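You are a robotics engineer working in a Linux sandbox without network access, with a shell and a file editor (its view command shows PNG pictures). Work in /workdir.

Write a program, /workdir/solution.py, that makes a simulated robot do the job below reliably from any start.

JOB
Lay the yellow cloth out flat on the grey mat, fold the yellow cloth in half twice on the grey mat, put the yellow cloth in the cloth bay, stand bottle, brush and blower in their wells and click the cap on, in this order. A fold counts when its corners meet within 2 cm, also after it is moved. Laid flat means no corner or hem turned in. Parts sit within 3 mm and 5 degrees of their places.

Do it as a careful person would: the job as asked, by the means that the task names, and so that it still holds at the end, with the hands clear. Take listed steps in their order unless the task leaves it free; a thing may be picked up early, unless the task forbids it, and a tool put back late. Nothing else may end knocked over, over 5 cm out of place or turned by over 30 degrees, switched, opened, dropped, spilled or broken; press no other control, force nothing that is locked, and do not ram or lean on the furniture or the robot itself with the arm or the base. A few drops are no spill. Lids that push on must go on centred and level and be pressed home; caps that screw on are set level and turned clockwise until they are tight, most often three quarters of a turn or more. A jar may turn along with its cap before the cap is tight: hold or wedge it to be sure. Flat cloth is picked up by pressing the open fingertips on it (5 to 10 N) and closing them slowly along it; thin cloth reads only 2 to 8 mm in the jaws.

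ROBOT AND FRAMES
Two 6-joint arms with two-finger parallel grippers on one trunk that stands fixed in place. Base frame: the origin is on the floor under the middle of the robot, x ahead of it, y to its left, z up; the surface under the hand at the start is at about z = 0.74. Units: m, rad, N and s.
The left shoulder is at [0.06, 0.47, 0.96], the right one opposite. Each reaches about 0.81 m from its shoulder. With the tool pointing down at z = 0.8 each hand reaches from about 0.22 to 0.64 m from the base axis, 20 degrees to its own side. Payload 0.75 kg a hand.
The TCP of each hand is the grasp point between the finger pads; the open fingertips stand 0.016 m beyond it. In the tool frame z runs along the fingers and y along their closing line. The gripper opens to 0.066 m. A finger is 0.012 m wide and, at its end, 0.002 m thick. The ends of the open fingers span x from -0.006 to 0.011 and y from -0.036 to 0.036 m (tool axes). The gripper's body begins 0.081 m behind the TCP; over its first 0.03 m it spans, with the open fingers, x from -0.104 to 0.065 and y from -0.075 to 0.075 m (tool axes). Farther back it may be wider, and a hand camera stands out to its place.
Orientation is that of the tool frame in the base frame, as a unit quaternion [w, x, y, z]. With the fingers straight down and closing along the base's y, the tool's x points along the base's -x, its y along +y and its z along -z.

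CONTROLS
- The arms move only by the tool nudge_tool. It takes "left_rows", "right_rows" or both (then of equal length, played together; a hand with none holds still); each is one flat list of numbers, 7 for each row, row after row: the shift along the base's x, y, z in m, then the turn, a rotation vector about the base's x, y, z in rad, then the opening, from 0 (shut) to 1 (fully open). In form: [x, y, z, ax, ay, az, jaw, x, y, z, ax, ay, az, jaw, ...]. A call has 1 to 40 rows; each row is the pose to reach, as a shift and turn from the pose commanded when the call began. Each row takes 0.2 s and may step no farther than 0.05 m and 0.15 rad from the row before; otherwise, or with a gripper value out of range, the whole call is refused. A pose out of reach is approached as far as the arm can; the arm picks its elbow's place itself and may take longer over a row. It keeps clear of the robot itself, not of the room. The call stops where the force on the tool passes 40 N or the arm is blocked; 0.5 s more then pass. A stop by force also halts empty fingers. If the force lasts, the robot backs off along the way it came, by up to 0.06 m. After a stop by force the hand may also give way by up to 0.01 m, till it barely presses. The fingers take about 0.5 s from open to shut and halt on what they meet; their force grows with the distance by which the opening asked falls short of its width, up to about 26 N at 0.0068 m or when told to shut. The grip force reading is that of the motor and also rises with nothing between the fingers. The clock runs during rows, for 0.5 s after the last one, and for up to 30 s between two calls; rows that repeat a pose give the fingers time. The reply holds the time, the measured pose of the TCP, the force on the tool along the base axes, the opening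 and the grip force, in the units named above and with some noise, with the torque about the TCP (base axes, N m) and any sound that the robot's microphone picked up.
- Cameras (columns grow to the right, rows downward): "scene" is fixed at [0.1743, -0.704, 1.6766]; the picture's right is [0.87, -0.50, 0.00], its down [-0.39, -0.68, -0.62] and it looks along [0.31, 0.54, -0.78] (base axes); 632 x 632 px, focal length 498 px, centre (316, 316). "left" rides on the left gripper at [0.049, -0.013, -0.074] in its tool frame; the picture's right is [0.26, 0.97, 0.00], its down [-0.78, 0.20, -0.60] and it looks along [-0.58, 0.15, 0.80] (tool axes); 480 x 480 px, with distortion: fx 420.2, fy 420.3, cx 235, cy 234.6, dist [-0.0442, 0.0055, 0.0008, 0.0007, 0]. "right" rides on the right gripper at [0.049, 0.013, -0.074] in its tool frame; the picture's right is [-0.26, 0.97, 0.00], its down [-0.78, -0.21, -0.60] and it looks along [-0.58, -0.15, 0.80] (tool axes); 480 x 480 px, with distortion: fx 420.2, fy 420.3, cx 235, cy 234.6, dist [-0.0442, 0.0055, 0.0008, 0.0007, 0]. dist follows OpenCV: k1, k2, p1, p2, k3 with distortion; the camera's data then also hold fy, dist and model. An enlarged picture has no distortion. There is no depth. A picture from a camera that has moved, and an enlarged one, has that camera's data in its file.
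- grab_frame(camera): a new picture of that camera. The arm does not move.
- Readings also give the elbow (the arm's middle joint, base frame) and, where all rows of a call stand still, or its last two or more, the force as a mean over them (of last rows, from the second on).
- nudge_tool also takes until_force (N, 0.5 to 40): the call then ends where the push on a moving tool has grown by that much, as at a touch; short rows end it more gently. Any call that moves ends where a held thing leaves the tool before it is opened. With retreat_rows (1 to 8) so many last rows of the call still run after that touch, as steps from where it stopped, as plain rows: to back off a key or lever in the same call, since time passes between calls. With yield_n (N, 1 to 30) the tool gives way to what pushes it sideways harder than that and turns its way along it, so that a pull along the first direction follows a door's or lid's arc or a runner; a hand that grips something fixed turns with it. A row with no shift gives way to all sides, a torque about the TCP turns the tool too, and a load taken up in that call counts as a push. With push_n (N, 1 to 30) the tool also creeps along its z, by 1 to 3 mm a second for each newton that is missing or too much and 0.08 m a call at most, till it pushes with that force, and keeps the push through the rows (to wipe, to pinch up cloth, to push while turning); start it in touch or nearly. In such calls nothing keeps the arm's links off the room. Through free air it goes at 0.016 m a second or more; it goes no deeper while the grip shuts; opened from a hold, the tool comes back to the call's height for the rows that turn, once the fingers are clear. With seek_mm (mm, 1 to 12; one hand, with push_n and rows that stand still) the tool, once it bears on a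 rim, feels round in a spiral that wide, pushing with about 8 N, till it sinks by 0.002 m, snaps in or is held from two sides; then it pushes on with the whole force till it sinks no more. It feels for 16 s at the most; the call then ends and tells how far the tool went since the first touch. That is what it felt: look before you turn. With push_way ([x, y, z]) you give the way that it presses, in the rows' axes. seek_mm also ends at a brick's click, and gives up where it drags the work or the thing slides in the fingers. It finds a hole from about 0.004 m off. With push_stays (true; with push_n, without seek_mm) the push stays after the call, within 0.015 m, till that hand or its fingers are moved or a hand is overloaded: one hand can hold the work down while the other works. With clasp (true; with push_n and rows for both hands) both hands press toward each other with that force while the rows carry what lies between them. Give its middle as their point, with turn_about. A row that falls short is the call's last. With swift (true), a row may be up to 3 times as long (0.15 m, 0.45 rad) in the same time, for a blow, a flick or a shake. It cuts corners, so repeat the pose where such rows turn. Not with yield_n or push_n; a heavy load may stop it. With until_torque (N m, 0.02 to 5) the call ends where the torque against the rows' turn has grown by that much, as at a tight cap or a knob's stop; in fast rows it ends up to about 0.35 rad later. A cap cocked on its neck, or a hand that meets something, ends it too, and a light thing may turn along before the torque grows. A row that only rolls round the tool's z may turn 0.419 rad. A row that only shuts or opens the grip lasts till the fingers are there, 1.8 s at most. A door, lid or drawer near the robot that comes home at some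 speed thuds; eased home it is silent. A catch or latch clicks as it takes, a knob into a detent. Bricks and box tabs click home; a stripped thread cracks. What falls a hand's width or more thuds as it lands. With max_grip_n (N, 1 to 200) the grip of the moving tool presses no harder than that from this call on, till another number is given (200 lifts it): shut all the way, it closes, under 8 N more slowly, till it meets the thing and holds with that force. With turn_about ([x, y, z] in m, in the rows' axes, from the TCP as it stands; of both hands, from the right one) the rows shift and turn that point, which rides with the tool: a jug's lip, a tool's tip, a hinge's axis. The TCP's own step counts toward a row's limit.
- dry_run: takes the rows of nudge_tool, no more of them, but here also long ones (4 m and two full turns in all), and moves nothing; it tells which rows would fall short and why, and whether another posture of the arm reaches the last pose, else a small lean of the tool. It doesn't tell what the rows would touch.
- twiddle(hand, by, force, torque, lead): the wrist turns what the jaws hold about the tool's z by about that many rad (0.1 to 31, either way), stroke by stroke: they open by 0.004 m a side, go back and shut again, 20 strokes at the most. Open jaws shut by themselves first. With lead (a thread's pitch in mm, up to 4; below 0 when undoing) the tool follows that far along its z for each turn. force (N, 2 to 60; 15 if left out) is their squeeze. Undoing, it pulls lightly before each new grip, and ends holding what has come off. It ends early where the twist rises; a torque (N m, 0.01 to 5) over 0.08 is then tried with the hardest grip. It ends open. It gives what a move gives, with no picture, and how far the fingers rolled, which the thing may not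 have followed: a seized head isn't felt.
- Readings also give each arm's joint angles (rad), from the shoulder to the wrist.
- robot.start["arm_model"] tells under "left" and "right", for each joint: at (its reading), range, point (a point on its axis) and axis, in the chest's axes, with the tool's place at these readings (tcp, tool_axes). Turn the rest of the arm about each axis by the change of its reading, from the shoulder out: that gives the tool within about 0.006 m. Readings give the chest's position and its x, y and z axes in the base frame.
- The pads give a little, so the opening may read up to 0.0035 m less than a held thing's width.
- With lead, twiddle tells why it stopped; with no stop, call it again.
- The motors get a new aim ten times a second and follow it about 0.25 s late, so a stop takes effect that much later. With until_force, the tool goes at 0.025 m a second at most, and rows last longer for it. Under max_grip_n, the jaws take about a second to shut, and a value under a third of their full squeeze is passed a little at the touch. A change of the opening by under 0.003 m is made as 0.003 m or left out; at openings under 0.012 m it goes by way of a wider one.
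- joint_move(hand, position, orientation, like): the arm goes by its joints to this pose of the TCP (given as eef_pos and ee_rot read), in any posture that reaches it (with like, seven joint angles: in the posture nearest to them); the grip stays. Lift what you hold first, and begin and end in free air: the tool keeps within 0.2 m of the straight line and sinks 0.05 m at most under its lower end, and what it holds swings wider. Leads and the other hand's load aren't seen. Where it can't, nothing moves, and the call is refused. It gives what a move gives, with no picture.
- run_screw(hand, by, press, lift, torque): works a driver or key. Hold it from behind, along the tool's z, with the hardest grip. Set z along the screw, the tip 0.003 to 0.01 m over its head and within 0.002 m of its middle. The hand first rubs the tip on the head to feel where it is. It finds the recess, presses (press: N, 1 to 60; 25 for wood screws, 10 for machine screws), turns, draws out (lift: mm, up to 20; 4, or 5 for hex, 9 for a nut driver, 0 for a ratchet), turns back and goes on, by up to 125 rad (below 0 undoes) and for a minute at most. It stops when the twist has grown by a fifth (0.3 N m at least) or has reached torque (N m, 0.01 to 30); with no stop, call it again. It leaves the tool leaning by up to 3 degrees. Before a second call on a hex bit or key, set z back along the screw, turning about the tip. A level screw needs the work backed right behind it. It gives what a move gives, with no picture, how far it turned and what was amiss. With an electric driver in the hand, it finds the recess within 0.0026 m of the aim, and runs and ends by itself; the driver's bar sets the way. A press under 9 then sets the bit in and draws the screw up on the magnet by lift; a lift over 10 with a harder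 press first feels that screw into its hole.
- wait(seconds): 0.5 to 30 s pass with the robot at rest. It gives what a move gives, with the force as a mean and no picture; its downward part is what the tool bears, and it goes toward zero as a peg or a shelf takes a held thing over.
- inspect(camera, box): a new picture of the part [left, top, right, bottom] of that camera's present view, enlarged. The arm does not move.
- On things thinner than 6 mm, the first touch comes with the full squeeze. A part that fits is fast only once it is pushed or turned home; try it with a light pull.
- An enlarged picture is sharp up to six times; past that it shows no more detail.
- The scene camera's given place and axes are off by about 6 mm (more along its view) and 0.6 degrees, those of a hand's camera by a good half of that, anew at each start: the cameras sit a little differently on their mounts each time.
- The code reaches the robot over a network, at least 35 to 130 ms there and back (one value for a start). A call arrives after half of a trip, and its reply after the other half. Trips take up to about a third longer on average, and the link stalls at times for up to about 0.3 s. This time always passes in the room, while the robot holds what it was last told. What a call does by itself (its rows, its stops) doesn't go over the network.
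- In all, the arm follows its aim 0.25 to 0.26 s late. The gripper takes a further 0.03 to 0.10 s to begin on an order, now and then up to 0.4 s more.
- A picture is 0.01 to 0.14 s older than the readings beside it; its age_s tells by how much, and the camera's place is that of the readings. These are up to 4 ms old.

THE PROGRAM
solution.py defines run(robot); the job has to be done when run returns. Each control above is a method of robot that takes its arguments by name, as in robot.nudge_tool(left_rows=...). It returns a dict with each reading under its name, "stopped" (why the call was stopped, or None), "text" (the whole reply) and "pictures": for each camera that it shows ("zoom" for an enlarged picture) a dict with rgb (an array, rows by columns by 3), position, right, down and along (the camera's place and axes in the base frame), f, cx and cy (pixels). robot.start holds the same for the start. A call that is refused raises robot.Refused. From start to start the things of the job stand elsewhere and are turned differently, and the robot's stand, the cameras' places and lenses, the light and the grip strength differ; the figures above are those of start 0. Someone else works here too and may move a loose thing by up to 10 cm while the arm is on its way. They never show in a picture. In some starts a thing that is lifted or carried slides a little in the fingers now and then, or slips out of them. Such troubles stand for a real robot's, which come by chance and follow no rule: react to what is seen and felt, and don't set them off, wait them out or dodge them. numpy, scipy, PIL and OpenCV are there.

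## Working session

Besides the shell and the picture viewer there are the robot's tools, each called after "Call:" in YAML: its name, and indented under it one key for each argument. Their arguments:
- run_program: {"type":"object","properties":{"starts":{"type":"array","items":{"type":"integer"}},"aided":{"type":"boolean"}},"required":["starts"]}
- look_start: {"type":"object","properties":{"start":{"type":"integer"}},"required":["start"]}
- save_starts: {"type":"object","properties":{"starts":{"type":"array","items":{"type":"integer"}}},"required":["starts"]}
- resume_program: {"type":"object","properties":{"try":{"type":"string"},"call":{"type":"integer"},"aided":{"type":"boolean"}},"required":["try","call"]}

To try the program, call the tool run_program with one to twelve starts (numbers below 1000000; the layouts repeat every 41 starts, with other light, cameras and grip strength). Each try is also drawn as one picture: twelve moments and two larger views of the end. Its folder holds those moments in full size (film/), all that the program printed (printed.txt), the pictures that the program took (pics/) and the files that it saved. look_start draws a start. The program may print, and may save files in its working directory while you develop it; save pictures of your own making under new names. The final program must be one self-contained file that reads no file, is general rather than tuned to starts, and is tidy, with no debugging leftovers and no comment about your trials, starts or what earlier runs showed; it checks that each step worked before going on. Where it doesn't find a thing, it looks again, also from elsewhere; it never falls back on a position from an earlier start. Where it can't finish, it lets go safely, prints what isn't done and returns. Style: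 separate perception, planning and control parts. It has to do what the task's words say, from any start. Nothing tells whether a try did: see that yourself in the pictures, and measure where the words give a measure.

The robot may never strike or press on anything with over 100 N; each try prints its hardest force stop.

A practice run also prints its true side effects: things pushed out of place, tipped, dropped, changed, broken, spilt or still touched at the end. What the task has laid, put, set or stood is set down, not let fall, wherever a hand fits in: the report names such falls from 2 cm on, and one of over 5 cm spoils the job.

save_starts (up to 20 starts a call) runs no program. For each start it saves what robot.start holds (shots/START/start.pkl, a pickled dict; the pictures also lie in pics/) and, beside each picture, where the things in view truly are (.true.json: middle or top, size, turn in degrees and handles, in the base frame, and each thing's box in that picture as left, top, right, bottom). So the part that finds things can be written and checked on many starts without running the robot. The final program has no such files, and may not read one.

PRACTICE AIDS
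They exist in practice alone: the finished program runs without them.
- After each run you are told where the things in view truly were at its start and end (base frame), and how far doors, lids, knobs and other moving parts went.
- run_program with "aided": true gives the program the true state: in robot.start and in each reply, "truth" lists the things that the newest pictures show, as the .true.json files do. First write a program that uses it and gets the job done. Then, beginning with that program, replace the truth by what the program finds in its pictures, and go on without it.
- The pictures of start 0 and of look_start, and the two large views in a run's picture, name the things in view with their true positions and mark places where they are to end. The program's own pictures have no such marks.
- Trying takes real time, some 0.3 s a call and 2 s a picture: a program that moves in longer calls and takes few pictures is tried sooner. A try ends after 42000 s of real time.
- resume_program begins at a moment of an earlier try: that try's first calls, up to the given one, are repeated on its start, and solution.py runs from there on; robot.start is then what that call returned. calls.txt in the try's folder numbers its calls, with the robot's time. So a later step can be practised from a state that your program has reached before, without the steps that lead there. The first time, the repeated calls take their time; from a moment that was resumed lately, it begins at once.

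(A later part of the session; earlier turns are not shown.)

```bash
cd /workdir; ls; ls src dev runs; wc -l src/*.py dev/*.py; cat /tmp/smoke.py
```

```text
dev
pics
runs
shots
solution.py
src
start0
dev:
__pycache__
base.py
cal_16.pkl
cal_2.pkl
cal_20.pkl
cal_24.pkl
cal_3.pkl
cal_38.pkl
cal_7.pkl
cal_9.pkl
devrun.py
edges.py
exp.py
fits.pkl
lib.py
m1.png
m2.png
mock.py
montage.py
sheet.py
show.py
t_c.py
t_cal.py
t_cloth.py
t_find.py
t_fing.py
t_fit.py
t_geo.py
t_kin.py
t_kin2.py
t_kin3.py
t_sag.py
vis.py

runs:
004_start0
005_start2
005_start24
005_start3
006_start2
006_start24
007_start20
008_start20
009_start3
009_start38
009_start7
009_start9
010_start16
010_start2
010_start24
010_start3
010_start38
010_start7
011_start2
012_start2
013_start2
014_start2
015_start2
016_start2
017_start2
018_start2
019_start10
019_start11
019_start13
019_start16
019_start19
019_start2
019_start24
019_start3
019_start32
019_start36
019_start37
019_start7

src:
a_head.py
b_kin.py
c_calib.py
d_cloth.py
k_plan.py
l_plan_cloth.py
m_control.py
n_cloth.py
    45 src/a_head.py
   174 src/b_kin.py
   457 src/c_calib.py
   141 src/d_cloth.py
   149 src/k_plan.py
   198 src/l_plan_cloth.py
   188 src/m_control.py
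   346 src/n_cloth.py
   103 dev/base.py
   106 dev/devrun.py
    92 dev/edges.py
   191 dev/exp.py
    21 dev/lib.py
    52 dev/mock.py
    16 dev/montage.py
    29 dev/sheet.py
     5 dev/show.py
    16 dev/t_c.py
    17 dev/t_cal.py
    23 dev/t_cloth.py
    12 dev/t_find.py
    57 dev/t_fing.py
    20 dev/t_fit.py
    43 dev/t_geo.py
    23 dev/t_kin.py
    46 dev/t_kin2.py
    28 dev/t_kin3.py
    23 dev/t_sag.py
    19 dev/vis.py
  2640 total
import sys; sys.path.insert(0,'/workdir/dev')
from devrun import *
def run(robot):
    d=Log(robot); rig=Rig(robot); seed=seed_of(); rng=np.random.default_rng(seed)
    dev_start(d,rig); robot.rig=rig; w=d.work=ClothWork(rig); watch_cloth(d)
    w.rounds=2; w.vary=lambda: dict(hem=rng.random()<.5,flip=rng.random()<.5,slack=.003,trail=.5,speed=.24,outward=True)
    w.v1=dict(flips=(0,np.pi),jaw=.5,push=6,wider=0,keep=0,travel=.175,trail=.45,inset=.011,lead=0)
    w.v2=dict(flips=[(0,),(np.pi,)][seed%2],jaw=.5,push=8,wider=0,keep=1,travel=.175,trail=.45,inset=.013,lead=0); w.v3=dict(jaw=.5,low=[0,.06][seed%2])
    def rect(c,a,b): robot.T['yellow cloth']['own_corners']=[list(c+[sx*a/2,sy*b/2,0]) for sx,sy in ((1,1),(1,-1),(-1,-1),(-1,1))]
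    try: w.spread()
    except Failed as e: print('spread',e)
    c=cloth_place(rig.room); rect(c,.315,.315); w.middle=c
    o=w.outline(); w.spread_once(o); rect(c+[.01,0,0],.295,.315); o=w.outline(); w.draw_out(o); rect(c,.315,.315)
    sheet=w.spread()
    carry=w.carry
    def c2(st,*a):
        P=plan_carry(rig.room,rig.joints,st); print('   ',d.stage,{h[0]:(round(max(norm(Hold.of(h,p).lean) for p in P[h]),2),Hold.of(h,P[h][-1]).lean[:2].round(2).tolist(),round(Hold.of(h,P[h][-1]).facing,1)) for h in P}.__repr__().replace('np.float64','')); carry(st,*a)
    w.carry=c2
    d.stage='f1'; w.fold_first(sheet); rect(w.middle,.315,.15); o=w.outline(distance=.38)
    d.stage='f2'; w.fold_second(Sheet(o)); rect(w.middle,.15,.15); o=w.outline(distance=.3)
    d.stage='st'; w.stow(Sheet(o)); rect(w.middle,.15,.15); o=w.outline(['right'],.3,BAY_FLOOR+.004); print('ok'); d.save()
```

```bash
cd /workdir; cat src/a_head.py src/b_kin.py
```

```text
"""Pack the screen cleaning kit: spread and fold the cloth, stow it, stand the parts, click the cap on.

The file has five parts: the known shapes, kinematics, perception, planning, and control with the job itself.
All poses are true poses in a frame whose table top is z = TABLE; the arms' readings are mapped into it by a
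calibration that the program makes from its own pictures.
"""
from copy import copy
from itertools import islice, permutations, product, tee

import cv2
import numpy as np
from scipy import ndimage
from scipy.optimize import least_squares
from scipy.spatial.transform import Rotation

HANDS = ("left", "right")
UP = np.array([0.0, 0.0, 1.0])

# ======================================================================================================
# Known shapes (m)
# ======================================================================================================
TABLE = 0.74
BOARD_TOP = 0.748
BAY_FLOOR = 0.752
CASE_TOP = 0.776
MAT_HALF = 0.2
CLOTH_SIDE = 0.315
LEAFLET_HALF, LEAFLET_LEAN, LEAFLET_TOP = 0.21, 0.35, TABLE + 0.27
PLATFORM_FRONT, PLATFORM_TOP = 0.21, 0.835  # the robot's own platform
# In the case's frame the origin is the middle of the cloth bay and x points to the wells.
BOARD_BOX = (-0.176, 0.164, -0.13, 0.13)
CASE_BOX = (-0.102, 0.160, -0.103, 0.103)
BAY_HALF = 0.099
BLOCK_BOX = (0.099, 0.157, -0.1, 0.1)
WELLS = {"bottle": (0.128, 0.062, 0.0168), "brush": (0.128, 0.004, 0.0103), "blower": (0.128, -0.058, 0.0208)}

JAW_SPAN = 0.066
TIP = np.array([0.004, 0.0, 0.016])  # middle of the fingertips in the tool frame
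# Outline of the open +y finger as its camera sees it: inner edge, tip, outer edge.
FINGER = np.array([[-0.0211, 0.0379, -0.0455], [-0.0002, 0.0323, 0.0143], [0.0094, 0.0323, 0.0143],
                   [0.0094, 0.0347, 0.0143], [0.0186, 0.0533, -0.0305]])


class Failed(Exception):
    """A step could not be done."""
# ======================================================================================================
# Geometry and kinematics
# ======================================================================================================
SHOULDER = {"left": np.array([0.06, 0.47, 0.96]), "right": np.array([0.06, -0.47, 0.96])}
SIDE = {"left": -1.0, "right": 1.0}
UPPER_ARM = np.array([0.0595, 0.0, 0.3])
FOREARM = 0.3
WRIST_TO_TCP = 0.1997
JOINT_LOW = np.array([-2.9, -1.7, 0.33, -2.9, -1.75, -2.93])
JOINT_HIGH = np.array([2.9, 1.17, 2.95, 2.9, 2.13, 2.93])
EASY_POSTURE = np.array([0.0, 0.0, 1.5, 0.0, 1.5, 0.0])


def unit(v):
    v = np.asarray(v, float)
    return v / np.maximum(np.linalg.norm(v, axis=-1, keepdims=True), 1e-12)


def norm(v):
    return np.linalg.norm(v, axis=-1)


def at_height(xy, z):
    xy = np.asarray(xy, float)[..., :2]
    return np.concatenate([xy, np.broadcast_to(z, xy.shape[:-1])[..., None]], -1)


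def bearing(v):
    return np.arctan2(v[1], v[0])


def heading(angle):
    return np.array([np.cos(angle), np.sin(angle), 0.0])


def wrap(angle, period=2 * np.pi):
    return (angle + period / 2) % period - period / 2


def rot_y(a):
    c, s = np.cos(a), np.sin(a)
    return np.array([[c, 0, s], [0, 1.0, 0], [-s, 0, c]])


def rot_z(a):
    c, s = np.cos(a), np.sin(a)
    return np.array([[c, -s, 0], [s, c, 0], [0, 0, 1.0]])


def rot_exp(v):
    return cv2.Rodrigues(np.asarray(v, float))[0]


def rot_log(r):
    return Rotation.from_matrix(r).as_rotvec()


class Pose:
    """A place p and a turn r (columns: the frame's axes)."""

    def __init__(self, p, r):
        self.p, self.r = np.asarray(p, float), np.asarray(r, float)

    def __matmul__(self, other):
        return Pose(self.p + self.r @ other.p, self.r @ other.r)

    def __call__(self, points):
        return np.asarray(points) @ self.r.T + self.p

    def inv(self):
        return Pose(-self.p @ self.r, self.r.T)

    def shifted(self, by):
        return Pose(self.p + by, self.r)

    def towards(self, other, t):
        return Pose(self.p + t * (other.p - self.p), rot_exp(t * rot_log(other.r @ self.r.T)) @ self.r)

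    def gap(self, other):
        """Distance and angle to another pose."""
        cosine = (np.trace(other.r @ self.r.T) - 1) / 2
        return norm(other.p - self.p), np.arccos(np.clip(cosine, -1, 1))


def camera_mount(hand):
    side = SIDE[hand]
    axes = np.array([[-0.256 * side, 0.9667, 0.0], [-0.7756, -0.2055 * side, -0.5968],
                     [-0.577, -0.1527 * side, 0.8024]]).T
    return Pose([0.0487, 0.0129 * side, -0.0737], Rotation.from_matrix(axes).as_matrix())


CAMERA_MOUNT = {hand: camera_mount(hand) for hand in HANDS}


def tool_turn(facing, tilt=0.0, roll=0.0):
    """Fingers down and closing across the bearing `facing`, then tilted that way and rolled."""
    return rot_z(facing) @ rot_y(np.pi - tilt) @ rot_z(-roll)


def arm_frames(hand, q):
    """Joint axes, a point on each axis, and the tool's pose for the six joint angles q."""
    shoulder = SHOULDER[hand]
    waist = rot_z(q[0])
    upper = waist @ rot_y(q[1])
    elbow = shoulder + upper @ UPPER_ARM
    fore = upper @ rot_y(q[2])
    wrist = elbow + FOREARM * fore[:, 2]
    rolled = fore @ rot_z(q[3])
    tool = rolled @ rot_y(q[4]) @ rot_z(q[5])
    axes = np.array([UP, waist[:, 1], waist[:, 1], fore[:, 2], rolled[:, 1], tool[:, 2]])
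    points = np.array([shoulder, shoulder, elbow, wrist, wrist, wrist])
    return axes, points, Pose(wrist + WRIST_TO_TCP * tool[:, 2], tool)


def forward(hand, q):
    return arm_frames(hand, q)[2]


def inverse(hand, pose, like):
    """The elbow-up joint angles for a tool pose that lie nearest to `like`, or None."""
    wrist = pose.p - WRIST_TO_TCP * pose.r[:, 2] - SHOULDER[hand]
    upper, crank = norm(UPPER_ARM), np.arctan2(UPPER_ARM[0], UPPER_ARM[2])
    cosine = (wrist @ wrist - upper ** 2 - FOREARM ** 2) / (2 * upper * FOREARM)
    if abs(cosine) > 1:
        return None
    bend = np.arccos(cosine)
    lean = np.arctan2(np.hypot(*wrist[:2]), wrist[2]) - np.arctan2(FOREARM * np.sin(bend), upper + FOREARM * cosine)
    arm = [bearing(wrist), lean - crank, bend + crank]
    m = (rot_z(arm[0]) @ rot_y(lean + bend)).T @ pose.r
    options = [np.array(arm + [np.arctan2(s * m[1, 2], s * m[0, 2]), s * np.arccos(np.clip(m[2, 2], -1, 1)),
                               np.arctan2(s * m[2, 1], -s * m[2, 0])]) for s in (1, -1)]
    return min(options, key=lambda q: np.abs(q - like).sum())


def within_limits(q):
    return q is not None and bool(np.all(q >= JOINT_LOW) and np.all(q <= JOINT_HIGH))


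def servo_lead(hand, q):
    """How far each joint's aim must lead it: the sag under gravity, and the friction's half width."""
    axes, points, tool = arm_frames(hand, q)
    shoulder, elbow, wrist = points[0], points[2], points[3]
    masses = [(0.79, shoulder + 0.68 * (elbow - shoulder), 1), (0.73, elbow + 0.62 * (wrist - elbow), 2),
              (0.82, wrist + 0.096 * tool.r[:, 2], 4)]
    load = np.zeros(6)
    for mass, centre, last in masses:
        levers = (centre - points)[:last + 1]
        load[:last + 1] += 9.81 * mass * (axes[:last + 1, 1] * levers[:, 0] - axes[:last + 1, 0] * levers[:, 1])
    sag = -1e-3 * np.array([0, 3.1, 1.5, 10.0, 5.0, 0]) * load
    friction = 1e-3 * (np.array([2.5, 7.0, 7.0, 4.5, 5.0, 4.5]) + np.array([0, 1.6, 0, 0, 0, 0]) * np.abs(load))
    return sag, friction


class ArmModel:
    """One arm with the errors of its readings: base shift and turn, joint zeros, camera shift and turn."""
    PRIOR = np.array([0.005] * 3 + [0.008] * 3 + [0.04, 0.015, 0.015, 0.08, 0.03, 0.05] + [0.0035] * 3 + [0.004] * 3)

    def __init__(self, hand, errors):
        self.hand = hand
        turn = rot_exp(errors[3:6])
        self.base = Pose(SHOULDER[hand] + errors[:3] - turn @ SHOULDER[hand], turn)
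        self.zeros = errors[6:12]
        self.mount = Pose(CAMERA_MOUNT[hand].p + errors[12:15], CAMERA_MOUNT[hand].r @ rot_exp(errors[15:18]))

    def tool(self, q):
        return self.base @ forward(self.hand, q + self.zeros)

    def true_tool(self, q, read):
        return self.tool(q) @ forward(self.hand, q).inv() @ read

    def joints(self, pose, like=EASY_POSTURE):
        """The joint readings at which the tool truly has this pose, or None if it is out of reach."""
        q = inverse(self.hand, self.base.inv() @ pose, like)
        return q - self.zeros if q is not None and within_limits(q - self.zeros) else None
```

```bash
cd /workdir; cat src/m_control.py src/k_plan.py
```

```text
# ======================================================================================================
# Control: moving the arms and taking pictures
# ======================================================================================================
class Rig:
    """The robot. It follows paths of joint readings, with each joint's aim led by its sag and friction."""
    ROW_TIME, ROW_SHIFT, ROW_TURN, CALL_ROWS = 0.2, 0.048, 0.145, 40

    def __init__(self, robot):
        self.robot = robot
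        self.calibration = self.room = None
        self.slack = {hand: np.zeros(6) for hand in HANDS}  # where each aim lies within its joint's friction, -1 to 1
        self.press = {hand: np.zeros(6) for hand in HANDS}  # how far each aim lies beyond that, against a touch
        self.load = {hand: None for hand in HANDS}
        self.read(robot.start)
        self.jaw = {hand: float(np.clip(self.opening[hand] / JAW_SPAN, 0, 1)) for hand in HANDS}

    def read(self, reply):
        self.reply = reply
        self.joints = {hand: np.array(reply[hand + "_joint angles"])[[0, 1, 3, 4, 5, 6]]
                       * [SIDE[hand], 1, 1, SIDE[hand], 1, SIDE[hand]] for hand in HANDS}
        self.opening = {hand: reply[hand + "_opening"] for hand in HANDS}
        self.force = {hand: np.array(reply.get(hand + "_mean force", reply[hand + "_wrist_force"])) for hand in HANDS}

    def arm(self, hand):
        return self.calibration.arm[hand] if self.calibration else ArmModel(hand, np.zeros(18))

    def tool(self, hand):
        return self.arm(hand).tool(self.joints[hand])

    def tip(self, hand):
        return self.tool(hand)(TIP)

    def view(self, camera, picture):
        view = View(camera, picture, self.joints, self.opening)
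        if self.calibration:
            view.pose = self.calibration.camera_pose(view)
        return view

    def look(self, camera, box=None):
        if box is None:
            reply = self.robot.grab_frame(camera=camera)
        else:
            reply = self.robot.inspect(camera=camera, box=[int(round(edge)) for edge in box])
        return self.view(camera, next(iter(reply["pictures"].values())))

    def wait(self, seconds):
        self.read(self.robot.wait(seconds=seconds))

    def aim(self, hand, q):
        sag, friction = servo_lead(hand, q)
        return q + sag + 0.9 * friction * self.slack[hand]

    def timed(self, paths, speed):
        """The paths at one point a row, eased in and out."""
        costs = []
        for hand, path in paths.items():
            poses = [forward(hand, q) for q in path]
            gaps = np.array([a.gap(b) for a, b in zip(poses, poses[1:])])
            costs += [gaps[:, 0] / speed, gaps[:, 1] / min(0.65, 8 * speed), np.abs(np.diff(path, axis=0)).max(1) / 0.9]
        clock = np.r_[0, np.cumsum(np.max(costs, 0) / self.ROW_TIME + 1e-6)]
        ramp = 2.5 if speed > 0.06 else 1.0
        for count in range(1, 2000):
            pace = np.minimum(1, np.minimum(np.arange(count) + 1, count - np.arange(count)) / ramp)
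            if pace.sum() >= clock[-1]:
                break
        places = np.interp(np.cumsum(pace) / pace.sum() * clock[-1], clock, np.arange(len(clock)))
        return {hand: resample(path, places) for hand, path in paths.items()}

    def play(self, tracks, jaws=None, **options):
        """Send the hands through joint readings, one a row. `jaws`: an opening for each row, by hand."""
        count = len(next(iter(tracks.values())))
        aims = {}
        for hand, track in tracks.items():
            last = self.joints[hand]
            aims[hand] = [np.r_[self.aim(hand, last) + self.press[hand], self.jaw[hand]]]
            for q, jaw in zip(track, (jaws or {}).get(hand, [self.jaw[hand]] * count)):
                self.slack[hand] = np.clip(self.slack[hand] + (q - last) / 0.0012, -1, 1)
                aims[hand].append(np.r_[self.aim(hand, q), jaw])
                last = q
            self.press[hand] = np.zeros(6)
        places = [0.0]
        for k in range(count):
            gaps = np.array([forward(hand, rows[k]).gap(forward(hand, rows[k + 1])) for hand, rows in aims.items()])
            pieces = int((gaps / [self.ROW_SHIFT, self.ROW_TURN]).max()) + 1
            places += list(k + np.arange(1, pieces + 1) / pieces)
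        aims = {hand: resample(rows, places) for hand, rows in aims.items()}
        for first in range(0, len(places) - 1, self.CALL_ROWS):
            rows = {}
            for hand, part in aims.items():
                origin = forward(hand, part[first])
                rows[hand] = [(pose.p - origin.p, rot_log(pose.r @ origin.r.T), row[6])
                              for row in part[first + 1:first + 1 + self.CALL_ROWS] for pose in [forward(hand, row)]]
            if self.send(rows, **options):
                break
        return self.reply["stopped"]

    def send(self, rows, **options):
        """One call with rows of (shift, turn, opening) by hand. Gives why it was stopped, or None."""
        flat = {hand + "_rows": [float(v) for shift, turn, jaw in part for v in (*shift, *turn, np.clip(jaw, 0, 1))]
                for hand, part in rows.items()}
        self.read(self.robot.nudge_tool(**flat, **options))
        for hand, part in rows.items():
            self.jaw[hand] = float(part[-1][2])
        return self.reply["stopped"]

    def follow(self, paths, speed=0.2, hold=0, jaws=None, **options):
        """Follow paths together; `jaws` are openings taken up on the way."""
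        tracks = {hand: np.vstack([track] + [track[-1]] * hold) for hand, track in self.timed(stretch_paths(paths), speed).items()}
        rows = {hand: [jaw] * len(tracks[hand]) for hand, jaw in (jaws or {}).items()}
        return self.play(tracks, rows, **options)

    def glide(self, poses, speed=0.15, **options):
        """Move along straight lines. `poses`: for each hand a list of the same length."""
        last, counts = {hand: self.tool(hand) for hand in poses}, []
        for stage in zip(*poses.values()):
            counts.append(max(steps_between(last[hand], pose) for hand, pose in zip(poses, stage)))
            last = dict(zip(poses, stage))
        paths = {hand: straight_path(self.arm(hand), self.joints[hand], way, counts) for hand, way in poses.items()}
        if any(path is None for path in paths.values()):
            raise Failed("a pose is out of reach")
        return self.follow(paths, speed, **options)

    def route(self, goals):
        """Stages of paths to the goals: both hands at once if they pass each other, else one after the other."""
        choices = [tee(free_paths(self.room, hand, self.joints[hand], goal, self.opening[hand], self.load[hand]), 1)[0]
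                   for hand, goal in goals.items()]
        least = min(0.02, self.room.arms_apart(self.joints) - 0.003, self.room.arms_apart({**self.joints, **goals}) - 0.003)
        for count in (1, None):
            for paths in product(*(islice(copy(choice), count) for choice in choices)):
                paths = dict(zip(goals, paths))
                for groups in ([list(goals)], [[hand] for hand in goals], [[hand] for hand in reversed(goals)]):
                    joints, stages, gap = dict(self.joints), [], np.inf
                    for group in groups:
                        stages.append(stretch_paths({hand: paths[hand] for hand in group}))
                        for step in zip(*stages[-1].values()):
                            joints.update(zip(group, step))
                            gap = min(gap, self.room.arms_apart(joints))
                    if gap >= least:
                        return stages
        return None

    def travel(self, goals, speed=0.22, jaws=None, **options):
        """Go to joint readings by a free way, if need be by way of the resting poses."""
        if not goals:
            return
        stages = self.route(goals)
        for hand in goals:
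            detour = None if stages else self.route({hand: resting_joints(self.room, hand)})
            if detour:
                self.follow(detour[0], speed)
                stages = self.route(goals)
        if not stages:
            raise Failed("the arms have no free way")
        for stage in stages:
            if self.follow(stage, speed, jaws={hand: jaw for hand, jaw in (jaws or {}).items() if hand in stage}, **options):
                raise Failed("an arm was stopped on its way: " + self.reply["stopped"])

    def settle(self, poses, within=0.001, tries=4):
        """Correct the hands' poses in free air until they are there."""
        for _ in range(tries):
            goals = {hand: self.arm(hand).joints(pose, self.joints[hand]) for hand, pose in poses.items()
                     if np.dot(self.tool(hand).gap(pose), [1, 0.06]) > within}
            goals = {hand: np.array([q, q]) for hand, q in goals.items() if q is not None}
            if not goals:
                break
            self.play(goals)

    def grip(self, jaws, rows=1, **options):
        """Bring the jaws to these openings, evenly over so many rows, with the arms still."""
        return self.send({hand: [(np.zeros(3), np.zeros(3), value) for value in np.linspace(self.jaw[hand], jaw, rows + 1)[1:]]
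                          for hand, jaw in jaws.items()}, **options)

    def sight(self, targets, distance, **how):
        """Pictures of a target from each named hand. They also improve the calibration."""
        goals = {}
        for hand, target in targets.items():
            others = {**self.joints, **goals} if goals or len(targets) == 1 else None
            goal = plan_view(self.room, hand, target, distance, others, load=self.load[hand], **how)
            if goal is not None:
                goals[hand] = goal
        self.travel(goals, hold=1, jaws={hand: 1.0 for hand in goals if self.load[hand] is None})
        views = [self.look(hand) for hand in goals]
        for view in views:
            self.calibration.add(view)
        return views

    def rest(self, *hands):
        self.travel({hand: resting_joints(self.room, hand) for hand in hands})
# ======================================================================================================
# Planning: the room and paths through it
# ======================================================================================================
ARM_GAP = 0.03
LEVEL = np.zeros(3)
AHEAD, LEFTWARD = heading(0), heading(np.pi / 2)


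def box_distance(points, box, top):
    x0, x1, y0, y1 = box
    beyond = np.column_stack([np.maximum(x0 - points[:, 0], points[:, 0] - x1),
                              np.maximum(y0 - points[:, 1], points[:, 1] - y1), points[:, 2] - top])
    return norm(np.maximum(beyond, 0)) + np.minimum(beyond.max(1), 0)


def finger_points(opening):
    """Points on the edges of both fingers, in the tool frame."""
    tip = np.array([[-0.001, 0, 0.0155], [0.010, 0, 0.0155], [0.010, 0.003, 0.0155], [-0.001, 0.003, 0.0155]])
    root = np.array([[-0.022, 0.005, -0.046], [0.022, 0.005, -0.046], [0.022, 0.027, -0.046], [-0.022, 0.027, -0.046]])
    edges = np.linspace(tip, root, 7)
    points = np.vstack([edges.reshape(-1, 3), (edges[:, 2] + edges[:, 3]) / 2]) + [0, opening / 2, 0]
    return np.vstack([points, points * [1, -1, 1]])


class Room:
    """What the arms must keep clear of: the table, the platform, the case, the leaflet and the loose parts."""

    def __init__(self, calibration):
        self.calibration = calibration
        self.parts = {}
        self.leaflet, self.leaflet_half = calibration.mat @ Pose([MAT_HALF - 0.075, 0, 0], np.eye(3)), 0.36

    def distance(self, points, skip=()):
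        """How far points are from all but the table."""
        in_case, (x, y, z) = self.calibration.case.inv()(points), self.leaflet.inv()(points).T
        before = (z - TABLE) * np.sin(LEAFLET_LEAN) - x * np.cos(LEAFLET_LEAN)
        gaps = [np.maximum(before, np.maximum(z - LEAFLET_TOP, np.abs(y) - self.leaflet_half))]
        if "case" not in skip:
            to_wall = BAY_HALF - np.abs(in_case[:, :2]).max(1)
            outside = np.minimum(box_distance(in_case, CASE_BOX, CASE_TOP), box_distance(in_case, BOARD_BOX, BOARD_TOP))
            gaps.append(np.where(to_wall > 0, np.hypot(to_wall, np.maximum(z - CASE_TOP, 0)), outside))
        gaps += [part.distance(points) for name, part in self.parts.items() if name not in skip]
        return np.min(gaps, 0)

    def clearance(self, hand, q, opening=JAW_SPAN, skip=(), load=None):
        """The arm's least gap to the room; its fingers may touch the table. `load`: balls in the tool frame."""
        arm = self.calibration.arm[hand]
        tool = arm.tool(q)
        centres, radii = (column[FINGER_BALLS:-10] for column in robot_balls(arm, q))
        gaps = [np.minimum(self.distance(centres, skip), centres[:, 2] - TABLE) - radii,
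                box_distance(centres, (-1, PLATFORM_FRONT - 0.03, -1, 1), PLATFORM_TOP) - radii,
                self.distance(tool(finger_points(opening)), skip)]
        if load is not None:
            gaps.append(self.distance(tool(load[:, :3]), skip) - load[:, 3])
        return min(gap.min() for gap in gaps)

    def arms_apart(self, joints):
        (a, a_radii), (b, b_radii) = (robot_balls(self.calibration.arm[hand], joints[hand]) for hand in HANDS)
        return (norm(a[:, None] - b[None]) - a_radii[:, None] - b_radii[None]).min()

    def admits(self, hand, pose, opening, margin=0.01, joints=None, **options):
        """The joint readings for a pose that is well within reach and clear, also of the other arm's `joints`."""
        arm = self.calibration.arm[hand]
        q = arm.joints(pose)
        if q is None or arm.joints(pose.shifted(0.012 * unit(at_height(pose.p - SHOULDER[hand], 0)))) is None:
            return None
        if joints is not None and self.arms_apart({**joints, hand: q}) < ARM_GAP:
            return None
        return q if self.clearance(hand, q, opening, **options) >= margin else None


def straight_path(arm, q, poses, counts=None):
    """Joint readings that take the tool from q along straight lines through the poses, or None."""
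    path, last = [q], arm.tool(q)
    for k, pose in enumerate(poses):
        count = counts[k] if counts else steps_between(last, pose)
        for t in np.arange(1, count + 1) / count:
            q = arm.joints(last.towards(pose, t), path[-1])
            if q is None or np.abs(q - path[-1]).max() > 0.6:
                return None
            path.append(q)
        last = pose


def steps_between(a, b):
    shift, turn = a.gap(b)
    return int(max(shift / 0.015, turn / 0.06)) + 1


def joint_path(q, goal):
    return np.linspace(q, goal, int(np.abs(goal - q).max() / 0.04) + 2)


def stretch_paths(paths):
    """Resample the hands' paths to one length."""
    count = max(len(path) for path in paths.values())
    return {hand: resample(path, np.linspace(0, len(path) - 1, count)) for hand, path in paths.items()}


def resample(path, places):
    return np.column_stack([np.interp(places, np.arange(len(path)), column) for column in np.transpose(path)])


def free_paths(room, hand, q, goal, opening, load=None):
    """Paths from q to the goal's joints that keep clear of the room, the shortest first."""
    arm = room.calibration.arm[hand]
    ends = [room.clearance(hand, end, opening, load=load) for end in (q, goal)]
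    low = min(arm.tool(end).p[2] for end in (q, goal))
    for height in (0.0, 0.87, 0.93, 1.0, 1.07, 1.14):
        legs = []
        for end in (q, goal):
            pose = arm.tool(end)
            inward = unit(at_height(SHOULDER[hand] - pose.p, 0)) * max(0, height - pose.p[2])
            options = (straight_path(arm, end, [Pose(at_height(pose.p + share * inward, max(pose.p[2], height)), pose.r)])
                       for share in (0, 0.3, 0.7))
            legs.append(next((leg for leg in options if leg is not None), None))
        if legs[0] is None or legs[1] is None:
            continue
        across = joint_path(legs[0][-1], legs[1][-1])
        tight = [(legs[0], min(ends[0], 0.02) - 0.004), (across, min(*ends, 0.035) - 0.003),
                 (legs[1], min(ends[1], 0.02) - 0.004)]
        if (all(room.clearance(hand, step, opening, load=load) >= margin for leg, margin in tight for step in leg)
                and all(arm.tool(step).p[2] >= max(min(low, 0.9) - 0.01, 0.83) for step in across)):
            yield np.vstack([legs[0], across[1:], legs[1][-2::-1]])


def looking_pose(hand, target, turn, distance):
    """The tool pose with this turn whose camera has the target in the free middle of its picture."""
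    mount = CAMERA_MOUNT[hand]
    sight = turn @ mount.r @ unit([-0.03 * SIDE[hand], -0.14, 1])
    return Pose(target - distance * sight - turn @ mount.p, turn)


def plan_view(room, hand, target, distance, joints=None, swing=0.0, tilt=-0.3, roll=0.0, load=None):
    """Joint readings from which the hand's camera sees the target, as nearly as asked as the arm can; or None."""
    options = sorted(((abs(more) + 0.6 * abs(turn) + 5 * nearer, more, turn, nearer) for nearer in (0, 0.06, 0.12)
                      for more in (0, -0.15, 0.15, 0.3, 0.45, 0.6, 0.8, 1.0) for turn in (0, 0.4, -0.4, 0.9, -0.9)))
    for _, more, turn, nearer in options:
        facing = bearing(target - SHOULDER[hand]) + swing + turn
        pose = looking_pose(hand, target, tool_turn(facing, tilt + more, roll), max(distance - nearer, 0.17))
        q = room.admits(hand, pose, JAW_SPAN, 0.035, joints, load=load)
        if q is not None and pose.p[2] > TABLE + 0.06:
            return q
    return None


def resting_joints(room, hand):
    return room.calibration.arm[hand].joints(Pose([0.36, -0.42 * SIDE[hand], 1.07], tool_turn(0.0)))
```

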